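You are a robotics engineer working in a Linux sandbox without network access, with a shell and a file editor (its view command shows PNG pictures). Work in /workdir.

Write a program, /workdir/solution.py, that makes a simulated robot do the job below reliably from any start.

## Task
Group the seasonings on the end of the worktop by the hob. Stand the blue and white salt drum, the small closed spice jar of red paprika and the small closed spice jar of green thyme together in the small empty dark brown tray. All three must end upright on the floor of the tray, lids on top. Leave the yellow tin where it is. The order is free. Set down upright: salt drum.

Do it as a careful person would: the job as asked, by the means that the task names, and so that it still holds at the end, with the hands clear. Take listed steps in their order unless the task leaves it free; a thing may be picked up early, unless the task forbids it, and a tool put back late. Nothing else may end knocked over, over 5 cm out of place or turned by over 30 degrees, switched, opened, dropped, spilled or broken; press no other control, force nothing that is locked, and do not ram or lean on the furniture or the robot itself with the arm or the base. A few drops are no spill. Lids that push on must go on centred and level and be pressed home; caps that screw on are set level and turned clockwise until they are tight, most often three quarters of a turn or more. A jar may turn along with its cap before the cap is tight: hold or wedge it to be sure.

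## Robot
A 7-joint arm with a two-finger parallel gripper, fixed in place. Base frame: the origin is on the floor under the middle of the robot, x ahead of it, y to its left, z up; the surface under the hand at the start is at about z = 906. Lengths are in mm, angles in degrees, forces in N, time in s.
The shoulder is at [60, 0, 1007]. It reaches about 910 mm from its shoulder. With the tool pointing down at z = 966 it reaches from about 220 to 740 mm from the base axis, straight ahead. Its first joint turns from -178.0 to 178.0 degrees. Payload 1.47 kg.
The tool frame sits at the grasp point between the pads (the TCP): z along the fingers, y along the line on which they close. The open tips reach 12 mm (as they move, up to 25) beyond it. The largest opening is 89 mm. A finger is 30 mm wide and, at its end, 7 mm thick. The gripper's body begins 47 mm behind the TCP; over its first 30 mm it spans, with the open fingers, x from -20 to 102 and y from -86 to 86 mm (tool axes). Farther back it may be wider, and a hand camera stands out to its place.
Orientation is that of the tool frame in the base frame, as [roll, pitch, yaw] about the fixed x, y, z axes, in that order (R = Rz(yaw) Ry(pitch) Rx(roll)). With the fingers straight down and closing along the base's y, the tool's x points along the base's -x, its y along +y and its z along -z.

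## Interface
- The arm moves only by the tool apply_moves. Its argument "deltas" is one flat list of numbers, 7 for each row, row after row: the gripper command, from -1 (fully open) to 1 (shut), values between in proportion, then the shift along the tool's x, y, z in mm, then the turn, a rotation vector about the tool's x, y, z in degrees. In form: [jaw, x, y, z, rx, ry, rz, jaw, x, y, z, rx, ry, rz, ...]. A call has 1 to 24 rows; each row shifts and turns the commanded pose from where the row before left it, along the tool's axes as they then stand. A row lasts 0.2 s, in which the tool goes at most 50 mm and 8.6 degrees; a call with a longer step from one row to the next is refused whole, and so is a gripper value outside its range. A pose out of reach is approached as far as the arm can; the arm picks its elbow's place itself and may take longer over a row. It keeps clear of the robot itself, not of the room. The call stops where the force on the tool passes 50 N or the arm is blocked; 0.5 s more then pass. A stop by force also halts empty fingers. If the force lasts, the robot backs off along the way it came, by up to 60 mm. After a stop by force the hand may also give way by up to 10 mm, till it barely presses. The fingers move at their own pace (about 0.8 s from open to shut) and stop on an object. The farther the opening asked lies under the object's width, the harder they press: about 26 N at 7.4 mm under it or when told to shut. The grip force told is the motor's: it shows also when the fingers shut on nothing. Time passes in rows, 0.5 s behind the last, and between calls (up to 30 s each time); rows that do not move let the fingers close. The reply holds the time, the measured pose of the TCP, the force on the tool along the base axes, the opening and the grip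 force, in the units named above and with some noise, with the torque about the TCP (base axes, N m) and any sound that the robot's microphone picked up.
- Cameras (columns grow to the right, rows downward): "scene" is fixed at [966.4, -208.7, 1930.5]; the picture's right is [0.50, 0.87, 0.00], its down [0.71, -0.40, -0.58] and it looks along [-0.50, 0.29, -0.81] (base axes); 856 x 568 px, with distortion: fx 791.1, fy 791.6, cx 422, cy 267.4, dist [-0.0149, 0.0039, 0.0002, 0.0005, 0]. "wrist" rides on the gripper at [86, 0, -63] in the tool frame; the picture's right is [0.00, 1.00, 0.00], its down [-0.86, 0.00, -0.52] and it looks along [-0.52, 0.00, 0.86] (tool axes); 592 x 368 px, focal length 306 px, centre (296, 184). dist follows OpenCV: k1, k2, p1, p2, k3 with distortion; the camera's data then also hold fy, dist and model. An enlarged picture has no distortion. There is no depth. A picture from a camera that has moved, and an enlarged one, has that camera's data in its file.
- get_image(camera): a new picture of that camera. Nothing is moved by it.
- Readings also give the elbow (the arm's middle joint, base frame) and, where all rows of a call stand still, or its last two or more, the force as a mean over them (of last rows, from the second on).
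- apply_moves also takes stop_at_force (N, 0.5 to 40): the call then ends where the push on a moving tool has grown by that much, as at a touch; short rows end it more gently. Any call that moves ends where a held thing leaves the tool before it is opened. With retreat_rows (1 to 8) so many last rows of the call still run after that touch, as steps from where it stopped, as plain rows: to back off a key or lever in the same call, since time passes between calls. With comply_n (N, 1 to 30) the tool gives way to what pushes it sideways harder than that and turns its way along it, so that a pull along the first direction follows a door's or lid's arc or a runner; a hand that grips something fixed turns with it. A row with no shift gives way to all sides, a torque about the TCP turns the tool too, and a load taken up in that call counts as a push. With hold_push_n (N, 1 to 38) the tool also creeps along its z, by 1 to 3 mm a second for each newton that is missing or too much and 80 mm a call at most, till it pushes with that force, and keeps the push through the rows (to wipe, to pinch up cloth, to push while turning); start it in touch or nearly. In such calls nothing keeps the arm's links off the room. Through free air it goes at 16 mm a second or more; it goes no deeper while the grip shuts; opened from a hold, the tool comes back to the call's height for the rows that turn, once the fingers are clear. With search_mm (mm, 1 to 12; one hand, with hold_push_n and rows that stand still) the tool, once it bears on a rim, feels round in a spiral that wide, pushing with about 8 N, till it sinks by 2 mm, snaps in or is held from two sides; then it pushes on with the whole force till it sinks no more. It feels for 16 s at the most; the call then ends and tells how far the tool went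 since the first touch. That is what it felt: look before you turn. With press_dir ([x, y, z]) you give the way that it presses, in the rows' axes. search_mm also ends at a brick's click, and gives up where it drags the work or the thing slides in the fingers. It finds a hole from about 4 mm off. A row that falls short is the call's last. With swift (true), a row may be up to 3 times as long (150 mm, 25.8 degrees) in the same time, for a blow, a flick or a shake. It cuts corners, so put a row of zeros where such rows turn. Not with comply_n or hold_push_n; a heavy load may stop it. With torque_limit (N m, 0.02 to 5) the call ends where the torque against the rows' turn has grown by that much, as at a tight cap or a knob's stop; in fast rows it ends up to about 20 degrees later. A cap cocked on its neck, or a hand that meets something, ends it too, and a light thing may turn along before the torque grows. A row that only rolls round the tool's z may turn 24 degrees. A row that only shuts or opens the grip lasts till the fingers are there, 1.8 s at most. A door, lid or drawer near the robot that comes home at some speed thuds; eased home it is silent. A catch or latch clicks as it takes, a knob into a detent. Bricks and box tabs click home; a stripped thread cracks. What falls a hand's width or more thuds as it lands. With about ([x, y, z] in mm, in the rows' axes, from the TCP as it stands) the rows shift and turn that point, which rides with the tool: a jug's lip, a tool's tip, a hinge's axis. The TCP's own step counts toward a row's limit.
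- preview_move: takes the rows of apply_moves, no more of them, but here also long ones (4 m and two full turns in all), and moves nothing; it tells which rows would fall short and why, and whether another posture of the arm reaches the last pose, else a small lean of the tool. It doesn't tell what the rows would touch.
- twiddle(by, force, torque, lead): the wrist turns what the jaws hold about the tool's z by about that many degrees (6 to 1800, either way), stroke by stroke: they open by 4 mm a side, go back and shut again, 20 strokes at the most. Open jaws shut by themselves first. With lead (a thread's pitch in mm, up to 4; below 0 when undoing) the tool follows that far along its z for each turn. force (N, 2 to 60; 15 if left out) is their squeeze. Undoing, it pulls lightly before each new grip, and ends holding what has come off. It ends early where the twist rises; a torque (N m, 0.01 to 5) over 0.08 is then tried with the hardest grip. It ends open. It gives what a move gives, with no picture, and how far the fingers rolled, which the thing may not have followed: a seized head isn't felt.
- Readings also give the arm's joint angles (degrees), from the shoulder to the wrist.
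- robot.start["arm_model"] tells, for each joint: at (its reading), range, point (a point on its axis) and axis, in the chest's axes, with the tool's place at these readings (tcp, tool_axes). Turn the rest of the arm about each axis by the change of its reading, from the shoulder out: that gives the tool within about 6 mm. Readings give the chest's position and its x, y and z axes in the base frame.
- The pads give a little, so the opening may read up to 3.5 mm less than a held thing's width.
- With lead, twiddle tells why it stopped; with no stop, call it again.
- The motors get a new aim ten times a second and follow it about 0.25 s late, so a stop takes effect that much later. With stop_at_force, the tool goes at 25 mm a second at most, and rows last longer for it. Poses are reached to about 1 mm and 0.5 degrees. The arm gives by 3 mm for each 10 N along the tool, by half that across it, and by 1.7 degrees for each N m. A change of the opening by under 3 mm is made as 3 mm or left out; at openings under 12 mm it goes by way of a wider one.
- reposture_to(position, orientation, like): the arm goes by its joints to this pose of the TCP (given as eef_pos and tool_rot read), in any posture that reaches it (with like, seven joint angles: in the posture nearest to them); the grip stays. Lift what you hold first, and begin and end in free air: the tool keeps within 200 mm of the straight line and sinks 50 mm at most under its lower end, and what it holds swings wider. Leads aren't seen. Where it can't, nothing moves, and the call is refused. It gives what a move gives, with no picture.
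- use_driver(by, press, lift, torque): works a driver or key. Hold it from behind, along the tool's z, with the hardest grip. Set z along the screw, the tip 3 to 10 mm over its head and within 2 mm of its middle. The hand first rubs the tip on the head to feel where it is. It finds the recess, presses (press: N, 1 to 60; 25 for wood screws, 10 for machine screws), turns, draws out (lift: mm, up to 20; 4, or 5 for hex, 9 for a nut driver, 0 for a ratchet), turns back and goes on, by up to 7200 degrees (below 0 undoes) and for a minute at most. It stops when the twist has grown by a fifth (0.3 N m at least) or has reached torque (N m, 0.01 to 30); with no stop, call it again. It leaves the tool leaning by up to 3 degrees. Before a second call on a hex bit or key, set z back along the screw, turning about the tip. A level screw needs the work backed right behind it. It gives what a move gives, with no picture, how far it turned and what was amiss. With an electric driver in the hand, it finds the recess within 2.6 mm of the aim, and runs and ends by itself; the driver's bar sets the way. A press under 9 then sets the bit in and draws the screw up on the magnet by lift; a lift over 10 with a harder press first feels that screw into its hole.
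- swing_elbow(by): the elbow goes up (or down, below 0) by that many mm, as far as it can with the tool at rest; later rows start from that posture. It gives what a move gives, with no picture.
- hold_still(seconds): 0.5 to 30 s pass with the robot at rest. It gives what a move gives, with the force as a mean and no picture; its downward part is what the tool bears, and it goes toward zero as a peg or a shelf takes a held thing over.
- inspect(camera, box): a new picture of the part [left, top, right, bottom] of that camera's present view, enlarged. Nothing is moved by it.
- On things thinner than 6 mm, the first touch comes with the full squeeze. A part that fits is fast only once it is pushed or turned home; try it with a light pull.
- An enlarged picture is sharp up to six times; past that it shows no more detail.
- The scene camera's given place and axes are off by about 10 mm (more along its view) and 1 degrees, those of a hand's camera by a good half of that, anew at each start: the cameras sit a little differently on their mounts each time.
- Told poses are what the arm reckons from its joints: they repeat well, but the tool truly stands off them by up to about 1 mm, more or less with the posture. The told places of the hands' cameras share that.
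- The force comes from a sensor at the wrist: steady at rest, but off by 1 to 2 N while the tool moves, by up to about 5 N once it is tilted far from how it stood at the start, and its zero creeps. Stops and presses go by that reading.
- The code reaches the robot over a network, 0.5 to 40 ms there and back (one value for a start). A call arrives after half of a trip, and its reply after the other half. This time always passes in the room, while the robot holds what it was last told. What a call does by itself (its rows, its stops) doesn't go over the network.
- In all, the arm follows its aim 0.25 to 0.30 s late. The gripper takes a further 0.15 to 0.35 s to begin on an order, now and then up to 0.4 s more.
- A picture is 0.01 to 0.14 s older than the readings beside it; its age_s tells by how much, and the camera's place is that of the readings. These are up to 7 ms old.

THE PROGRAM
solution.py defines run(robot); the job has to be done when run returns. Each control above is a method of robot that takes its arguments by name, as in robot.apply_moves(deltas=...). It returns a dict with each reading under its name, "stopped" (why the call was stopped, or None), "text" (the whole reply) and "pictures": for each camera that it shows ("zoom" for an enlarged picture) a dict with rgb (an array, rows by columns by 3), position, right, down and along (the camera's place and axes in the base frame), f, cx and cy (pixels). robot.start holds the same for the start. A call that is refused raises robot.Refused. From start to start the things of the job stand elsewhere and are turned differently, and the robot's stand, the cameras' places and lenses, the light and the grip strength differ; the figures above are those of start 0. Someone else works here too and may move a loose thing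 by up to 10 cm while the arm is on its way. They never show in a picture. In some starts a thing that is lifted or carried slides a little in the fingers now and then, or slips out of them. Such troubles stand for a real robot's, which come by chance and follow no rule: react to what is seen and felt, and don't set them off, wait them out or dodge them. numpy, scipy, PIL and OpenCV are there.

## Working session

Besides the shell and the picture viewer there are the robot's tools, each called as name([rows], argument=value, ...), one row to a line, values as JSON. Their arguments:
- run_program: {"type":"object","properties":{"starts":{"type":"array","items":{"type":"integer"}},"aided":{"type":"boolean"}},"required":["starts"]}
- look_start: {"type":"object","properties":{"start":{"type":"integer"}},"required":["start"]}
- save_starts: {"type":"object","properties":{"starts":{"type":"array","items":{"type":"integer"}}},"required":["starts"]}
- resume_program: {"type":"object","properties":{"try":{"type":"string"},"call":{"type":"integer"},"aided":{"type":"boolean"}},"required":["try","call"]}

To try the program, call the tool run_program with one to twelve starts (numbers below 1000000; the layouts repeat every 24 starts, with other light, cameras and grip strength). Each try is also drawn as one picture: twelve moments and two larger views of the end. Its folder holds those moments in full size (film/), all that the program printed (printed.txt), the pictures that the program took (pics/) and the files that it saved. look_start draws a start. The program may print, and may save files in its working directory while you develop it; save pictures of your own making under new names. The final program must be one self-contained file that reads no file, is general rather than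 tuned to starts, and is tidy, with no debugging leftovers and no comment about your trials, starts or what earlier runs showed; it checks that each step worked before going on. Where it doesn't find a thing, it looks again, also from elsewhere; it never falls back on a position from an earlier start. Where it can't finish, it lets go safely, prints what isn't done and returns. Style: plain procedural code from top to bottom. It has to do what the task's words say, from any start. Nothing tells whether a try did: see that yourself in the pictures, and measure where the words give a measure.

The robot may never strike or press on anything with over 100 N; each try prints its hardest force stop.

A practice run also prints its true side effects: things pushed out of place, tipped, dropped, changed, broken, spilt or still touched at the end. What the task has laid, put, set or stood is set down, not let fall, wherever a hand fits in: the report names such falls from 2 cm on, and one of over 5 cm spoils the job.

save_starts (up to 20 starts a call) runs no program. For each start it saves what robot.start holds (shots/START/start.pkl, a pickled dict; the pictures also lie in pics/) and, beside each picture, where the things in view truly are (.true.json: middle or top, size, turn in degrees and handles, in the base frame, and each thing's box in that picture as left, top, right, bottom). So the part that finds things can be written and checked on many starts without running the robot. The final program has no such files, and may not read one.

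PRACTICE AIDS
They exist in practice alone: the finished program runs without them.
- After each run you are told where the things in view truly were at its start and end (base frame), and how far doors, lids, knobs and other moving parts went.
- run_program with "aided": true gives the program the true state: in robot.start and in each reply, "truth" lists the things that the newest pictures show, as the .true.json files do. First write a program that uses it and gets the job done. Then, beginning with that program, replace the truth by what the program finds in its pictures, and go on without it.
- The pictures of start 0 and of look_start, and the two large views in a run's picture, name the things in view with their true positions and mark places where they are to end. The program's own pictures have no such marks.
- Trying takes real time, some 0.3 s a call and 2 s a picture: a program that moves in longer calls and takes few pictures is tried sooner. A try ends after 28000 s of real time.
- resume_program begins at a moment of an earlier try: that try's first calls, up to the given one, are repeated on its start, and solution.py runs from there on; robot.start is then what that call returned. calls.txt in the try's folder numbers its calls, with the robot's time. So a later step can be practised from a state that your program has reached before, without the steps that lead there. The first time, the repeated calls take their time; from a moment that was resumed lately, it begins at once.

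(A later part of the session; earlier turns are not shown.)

View /workdir/runs/021_start209/film.png

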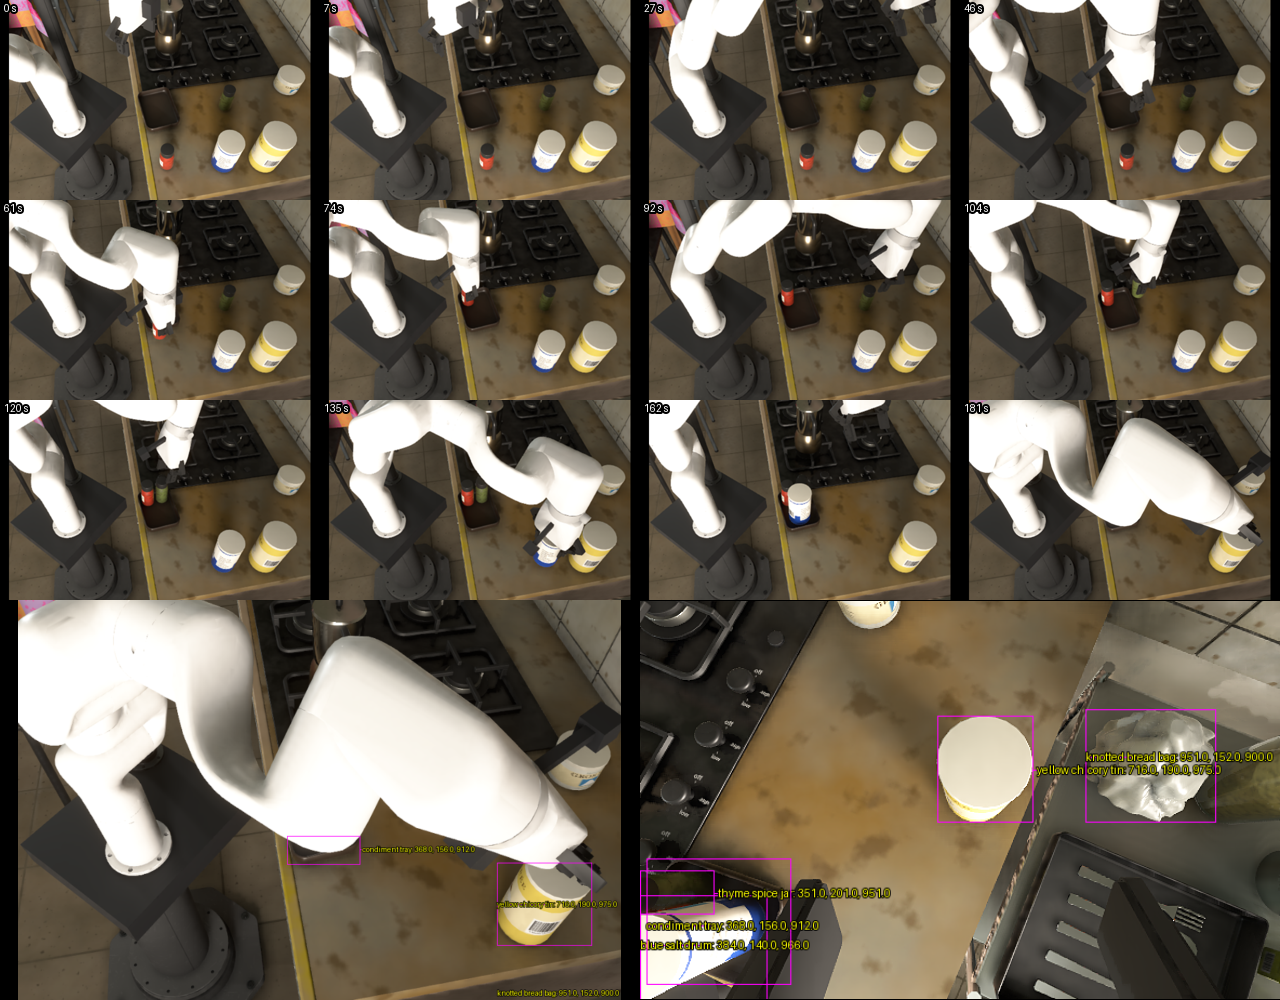

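View /workdir/runs/021_start222/film.png

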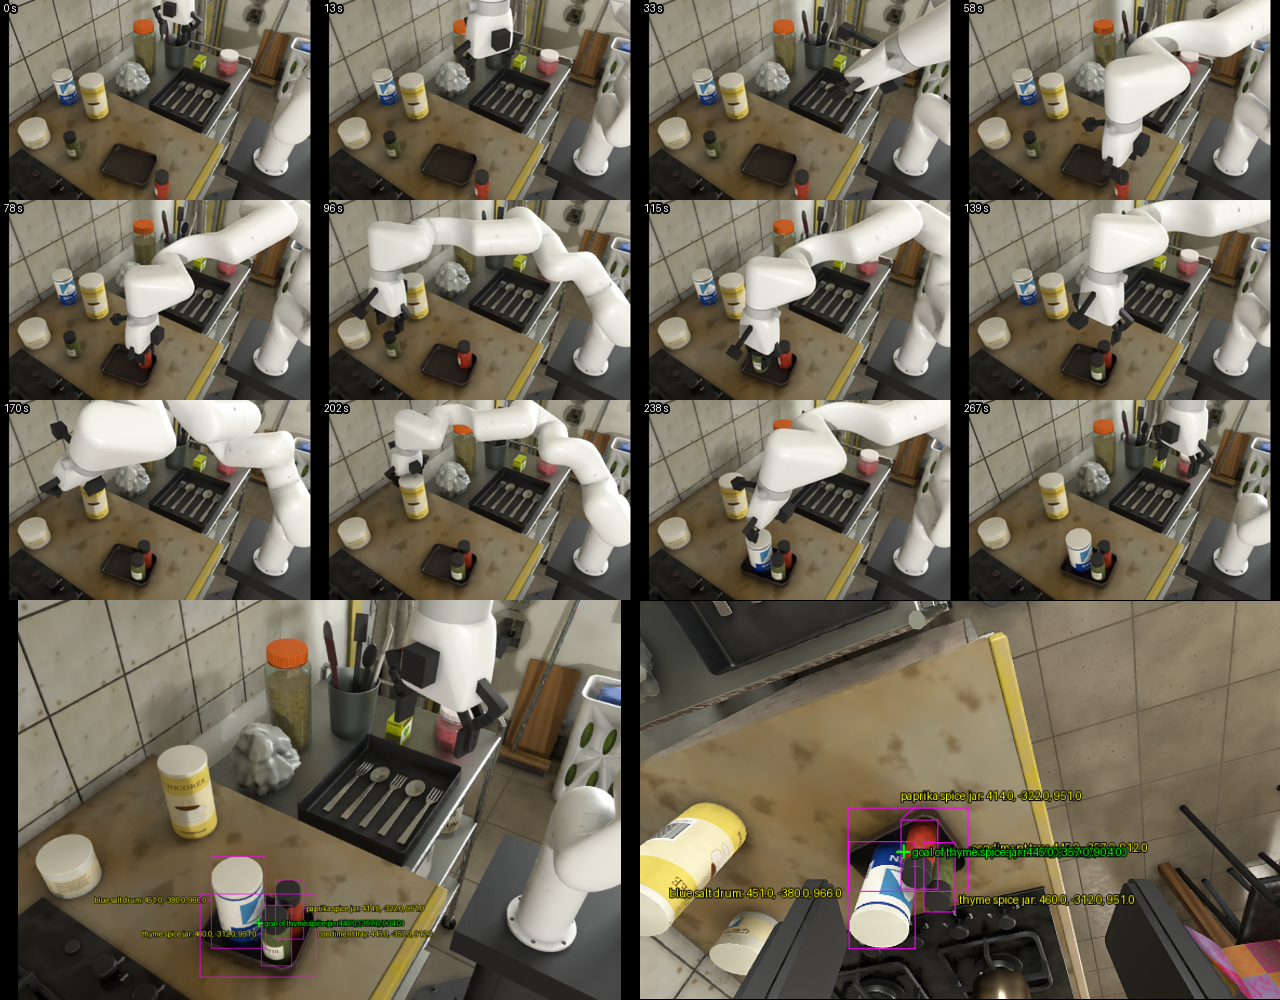

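```bash
cd /workdir && grep -n "hold_still" runs/021_start222/calls.txt | head; ls runs/021_start222/pics | grep png | tr '\n' ' ' ; sed -n 88,104p runs/021_start222/calls.txt | cut -c1-90
```

```text
81:81 146.7 s hold_still
000_scene.png 000_wrist.png 001_scene.png 002_wrist.png 008_wrist.png 014_wrist.png 016_wrist.png 021_wrist.png 025_wrist.png 028_wrist.png 032_wrist.png 035_wrist.png 038_wrist.png 040_wrist.png 042_wrist.png 044_wrist.png 051_wrist.png 056_wrist.png 057_wrist.png 063_wrist.png 066_wrist.png 069_wrist.png 071_wrist.png 073_wrist.png 075_wrist.png 078_wrist.png 080_wrist.png 082_wrist.png 084_wrist.png 092_wrist.png 097_wrist.png 099_wrist.png 107_wrist.png 110_wrist.png 114_wrist.png 116_wrist.png 121_wrist.png 123_wrist.png 127_wrist.png 130_wrist.png 132_wrist.png 134_wrist.png 137_wrist.png 139_wrist.png 141_wrist.png 143_wrist.png 145_wrist.png 147_wrist.png 149_wrist.png 156_wrist.png 162_wrist.png 166_wrist.png 169_wrist.png 172_wrist.png 88 165.8 s apply_moves
89 165.8 s get_image
90 170.0 s apply_moves
91 171.2 s swing_elbow
92 171.2 s get_image
93 176.4 s apply_moves
94 176.4 s get_image
95 187.6 s apply_moves
96 192.7 s apply_moves
97 194.5 s apply_moves
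98 194.6 s get_image
99 195.9 s apply_moves
100 195.9 s get_image
101 197.3 s apply_moves
102 201.7 s apply_moves
103 201.7 s get_image
104 203.2 s apply_moves
```

```bash
cd /workdir && sed -n 72,90p runs/021_start222/calls.txt | tr '\n' ';'; python - <<'E'
import cv2,numpy as np,glob
a=[f'runs/021_start209/pics/{n}_wrist.png' for n in (127,130,133)]
b=sorted(glob.glob('runs/021_start222/pics/*_wrist.png'))
b=[p for p in b if int(p.split('/')[-1][:3]) in (84,92,97,99,107,110)]
ims=[]
for p in a+b:
    im=cv2.imread(p); cv2.putText(im,p[14:17]+' '+p.split('/')[-1][:3],(5,22),0,.7,(0,255,255),2); ims.append(im)
cv2.imwrite('tmp/a.png',np.vstack([np.hstack(ims[i:i+3]) for i in range(0,9,3)]))
E
```

```text
72 127.9 s apply_moves;73 132.2 s apply_moves;74 132.3 s get_image;75 137.9 s apply_moves;76 139.3 s apply_moves;77 143.1 s apply_moves;78 143.1 s get_image;79 145.1 s apply_moves;80 145.1 s get_image;81 146.7 s hold_still;82 148.7 s apply_moves;83 149.5 s apply_moves;84 154.4 s apply_moves;85 158.4 s apply_moves;86 158.4 s get_image;87 162.2 s apply_moves;88 165.8 s apply_moves;89 165.8 s get_image;90 170.0 s apply_moves;
```

View /workdir/tmp/a.png

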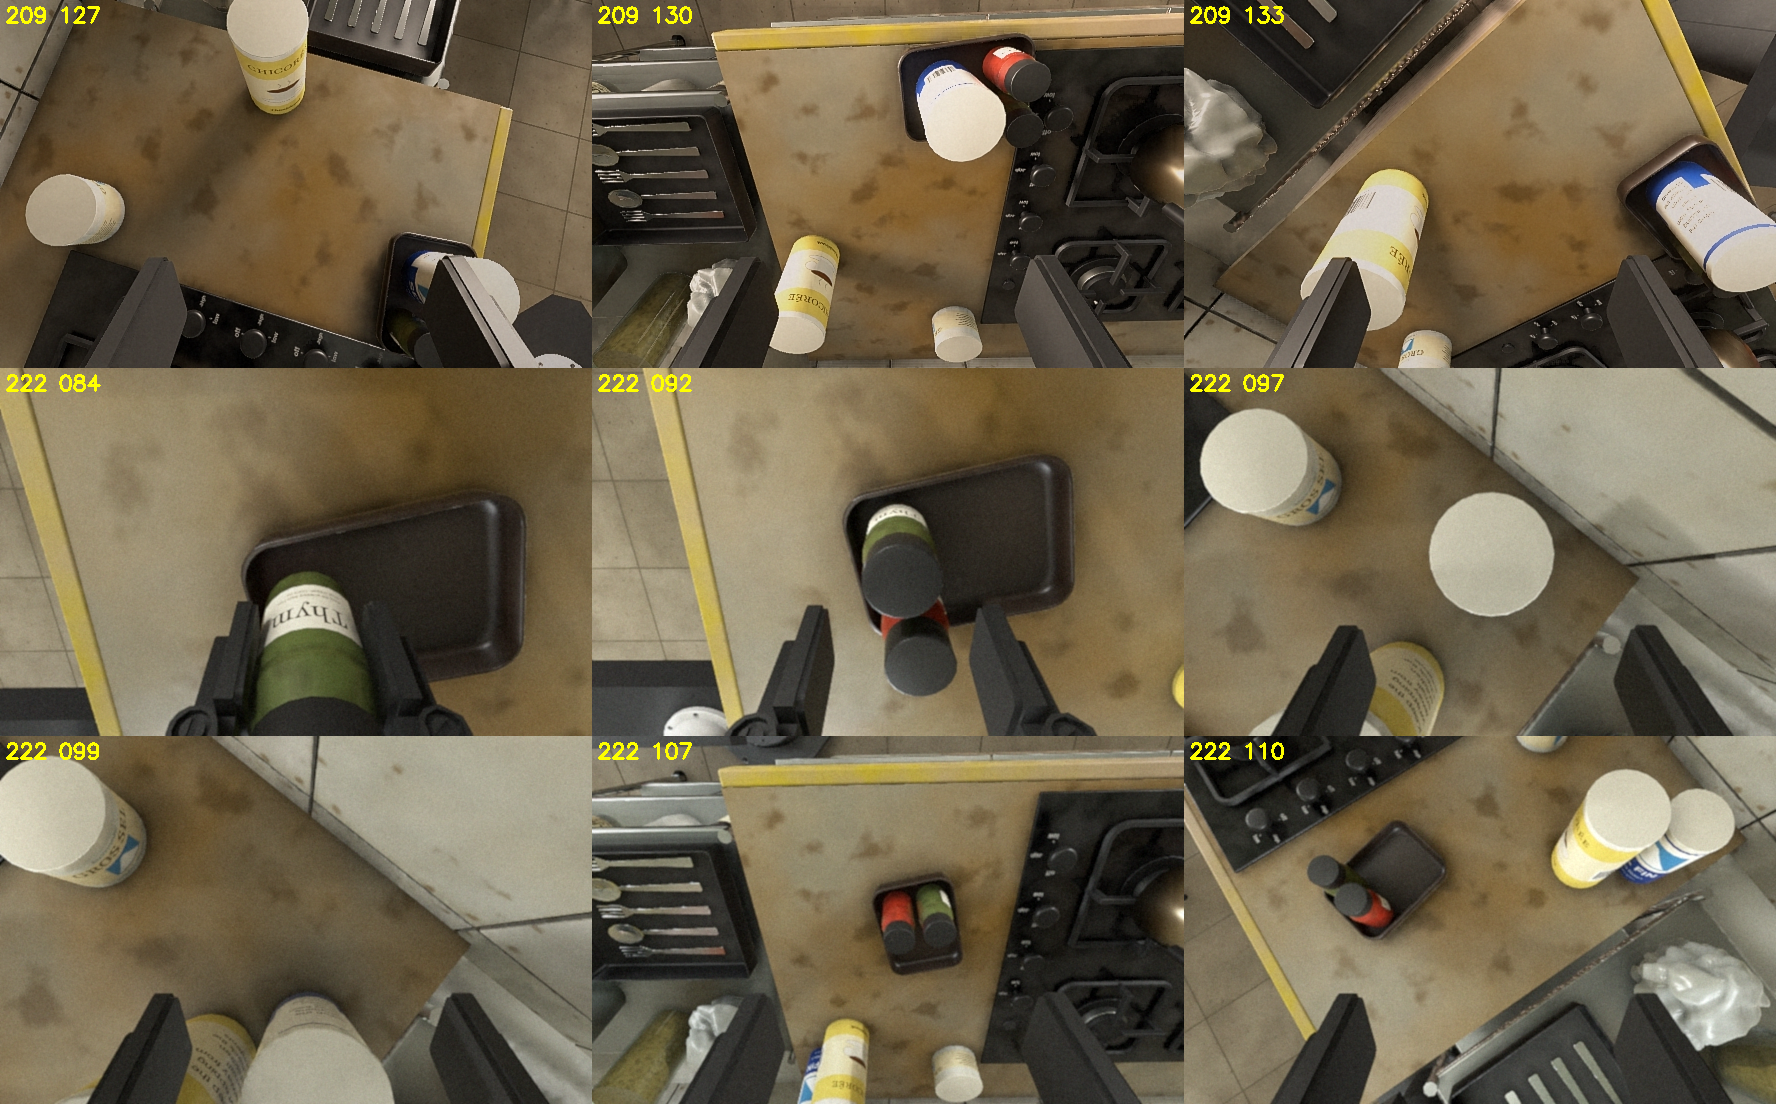

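```bash
cd /workdir && md5sum solution.py tmp/solution_candidate1.py && wc -l solution.py && python3 -c "import ast;ast.parse(open('solution.py').read());print('parses')" && grep -nE "open\(|imread|imwrite|np\.load|np\.save|pickle|truth|\.json" solution.py; ls -d runs/021_*; for d in runs/021_*; do echo "== $d"; cat $d/printed.txt | tail -n 15; done
```

```text
e6ca011e8cafd7aa1647059fe0435fdc  solution.py
e6ca011e8cafd7aa1647059fe0435fdc  tmp/solution_candidate1.py
1464 solution.py
parses
runs/021_start18
runs/021_start19
runs/021_start20
runs/021_start205
runs/021_start206
runs/021_start208
runs/021_start209
runs/021_start21
runs/021_start22
runs/021_start220
runs/021_start222
runs/021_start23
== runs/021_start18
Letting go and looking again: the thyme has slipped in the fingers.
Letting go and looking again: the thyme has slipped in the fingers.
Letting go and looking again: the salt has slipped in the fingers.
The salt drum, the paprika jar and the thyme jar stand in the tray.
== runs/021_start19
The salt drum, the paprika jar and the thyme jar stand in the tray.
== runs/021_start20
Letting go and looking again: the paprika has slipped in the fingers.
Letting go and looking again: the paprika has slipped in the fingers.
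The salt drum, the paprika jar and the thyme jar stand in the tray.
== runs/021_start205
The salt drum, the paprika jar and the thyme jar stand in the tray.
== runs/021_start206
The salt drum, the paprika jar and the thyme jar stand in the tray.
== runs/021_start208
The salt drum, the paprika jar and the thyme jar stand in the tray.
== runs/021_start209
The salt drum, the paprika jar and the thyme jar stand in the tray.
== runs/021_start21
The salt drum, the paprika jar and the thyme jar stand in the tray.
== runs/021_start22
The salt drum, the paprika jar and the thyme jar stand in the tray.
== runs/021_start220
Letting go and looking again: the salt has slipped in the fingers.
The salt drum, the paprika jar and the thyme jar stand in the tray.
== runs/021_start222
Letting go and looking again: the salt is not where it was.
The salt drum, the paprika jar and the thyme jar stand in the tray.
== runs/021_start23
The salt drum, the paprika jar and the thyme jar stand in the tray.
```

```bash
cd /workdir && grep -nE "#" solution.py | head -150; ls runs/021_*222* ; sed -n 1,40p solution.py
```

```text
27:# For each thing: the height of its lower part, the colours above that and the colours below.
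36:# Bands under the lid that show how deep a thing is held: its colour, and (from, to, whether it is there).
46:# The fixed room as boxes (u, v, z from and to), with a margin.
48:    [[0, 900], [0, 2000], [0, TOP - 3]],        # worktop
49:    [[30, 540], [369, 950], [0, 907]],          # hob
50:    [[82, 445], [383, 430], [0, 936]],          # knobs
51:    [[45, 520], [440, 950], [0, 955]],          # pan supports
52:    [[90, 230], [445, 615], [0, 1150]],         # coffee pot
53:    [[664, 900], [-900, 2000], [0, 2500]],      # wall
54:    [[330, 900], [-235, 200], [1400, 2500]],    # wall cupboard
55:    [[205, 900], [200, 2000], [1550, 2500]],    # headroom over the hob
56:    [[355, 900], [-900, -115], [0, 2500]],      # things that stand and hang beyond the end
59:# Zones (u, v from and to) that tell the worktop from above, with weights for tan, dark and thin yellow.
61:    ((20, 670, 0, 370), (1, -0.2, 0)),          # the free end
62:    ((30, 540, 370, 950), (-1, 0.6, 0)),        # hob
63:    ((540, 670, 370, 950), (0.5, -0.5, 0)),     # behind the hob
64:    ((0, 20, 0, 380), (0, 0, 40)),              # strip on the front edge
65:    ((-110, 0, -110, 950), (-1, 0, -2)),        # in front
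66:    ((0, 670, -110, 0), (-1, 0, -2)),           # beyond the end
67:    ((670, 770, -110, 950), (-0.7, -0.3, 0)),   # wall
75:MAST, MAST_RADIUS = np.array([-108.0, 168.0]), 26.0      # the post on the robot's stand
76:MAST_BEARING = 100.0                                     # up to this bearing the arm is clear of it
94:# ---------------------------------------------------------------- geometry
246:# ---------------------------------------------------------------- the arm and what it may touch
311:    strain_now = max(arm_posture(world['pose'])[3] + 1, 0)      # there is a way back from where the arm is
402:# ---------------------------------------------------------------- planning a transfer
594:# ---------------------------------------------------------------- moving
683:# ---------------------------------------------------------------- pictures
781:# ---------------------------------------------------------------- finding things by their colours
884:# ---------------------------------------------------------------- fitting outlines to edges
995:# ---------------------------------------------------------------- knowing where things are
1101:# ---------------------------------------------------------------- watching the held thing
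1165:# ---------------------------------------------------------------- looking round
1245:# ---------------------------------------------------------------- taking and setting down
1292:    if world['reading']['width'] < 2 * CAP_RADIUS + 3.5:      # the fingers have come to a jar's narrower cap
1427:# ---------------------------------------------------------------- the job
calls.txt
film
film.png
pics
printed.txt
solution.py
"""Stand the salt drum, the paprika jar and the thyme jar in the small brown tray.

Lengths are in mm, angles in degrees, all in the base frame unless said otherwise.
A tool pose is [x, y, z, heading, pitch]: the fingers close along a level line, the camera is on the
heading's side, and the fingers swing from straight down toward the heading by the pitch.
A thing's pose is [x, y, z, heading, tilt]: its middle, and the lean of its lid toward the heading.
The tray and the worktop have such poses too, at the worktop's height and with no tilt.
The worktop's own axes start at the front corner of its end: u runs to the wall, v to the hob.
"""
import itertools

import cv2
import numpy as np
from scipy.optimize import least_squares, minimize
from scipy.sparse import csr_matrix
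from scipy.sparse.csgraph import dijkstra
from scipy.spatial.transform import Rotation

TOP = 900.0
SIZES = {'paprika': (20, 95), 'thyme': (20, 95), 'salt': (35, 125), 'tin': (41, 150), 'tub': (43, 62)}
WANTED = ('paprika', 'thyme', 'salt')
JARS = ('paprika', 'thyme')
CAP_RADIUS, CAP_HEIGHT = 17.6, 19.0
TRAY_HALF = np.array([75.0, 55.0])
TRAY_WALL, TRAY_FLOOR, TRAY_HEIGHT, TRAY_CORNER = 3.0, 4.0, 25.0, 18.0

# For each thing: the height of its lower part, the colours above that and the colours below.
COLOURS = {
    'salt': (32, {'white': 1, 'blue': 1}, {'blue': 1, 'white': 0.2}),
    'tin': (135, {'white': 1}, {'yellow': 1, 'white': 0.3}),
    'tub': (54, {'white': 1}, {'white': 1}),
    'paprika': (66, {'grey': 1}, {'red': 1, 'white': 0.3, 'green': -1}),
    'thyme': (66, {'grey': 1}, {'green': 1, 'white': 0.3, 'red': -1}),
    'tray': (0, {'dark': 1}, {'any': 1, 'dark': -0.8}),
}
# Bands under the lid that show how deep a thing is held: its colour, and (from, to, whether it is there).
LID_MARKS = {
    'salt': ('blue', [(108, 113.5, 0), (113.5, 117.5, 1), (117.5, 123, 0)]),
    'paprika': ('dark', [(68, 76.5, 0), (76.5, 84, 1)]),
    'thyme': ('dark', [(68, 76.5, 0), (76.5, 84, 1)]),
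```

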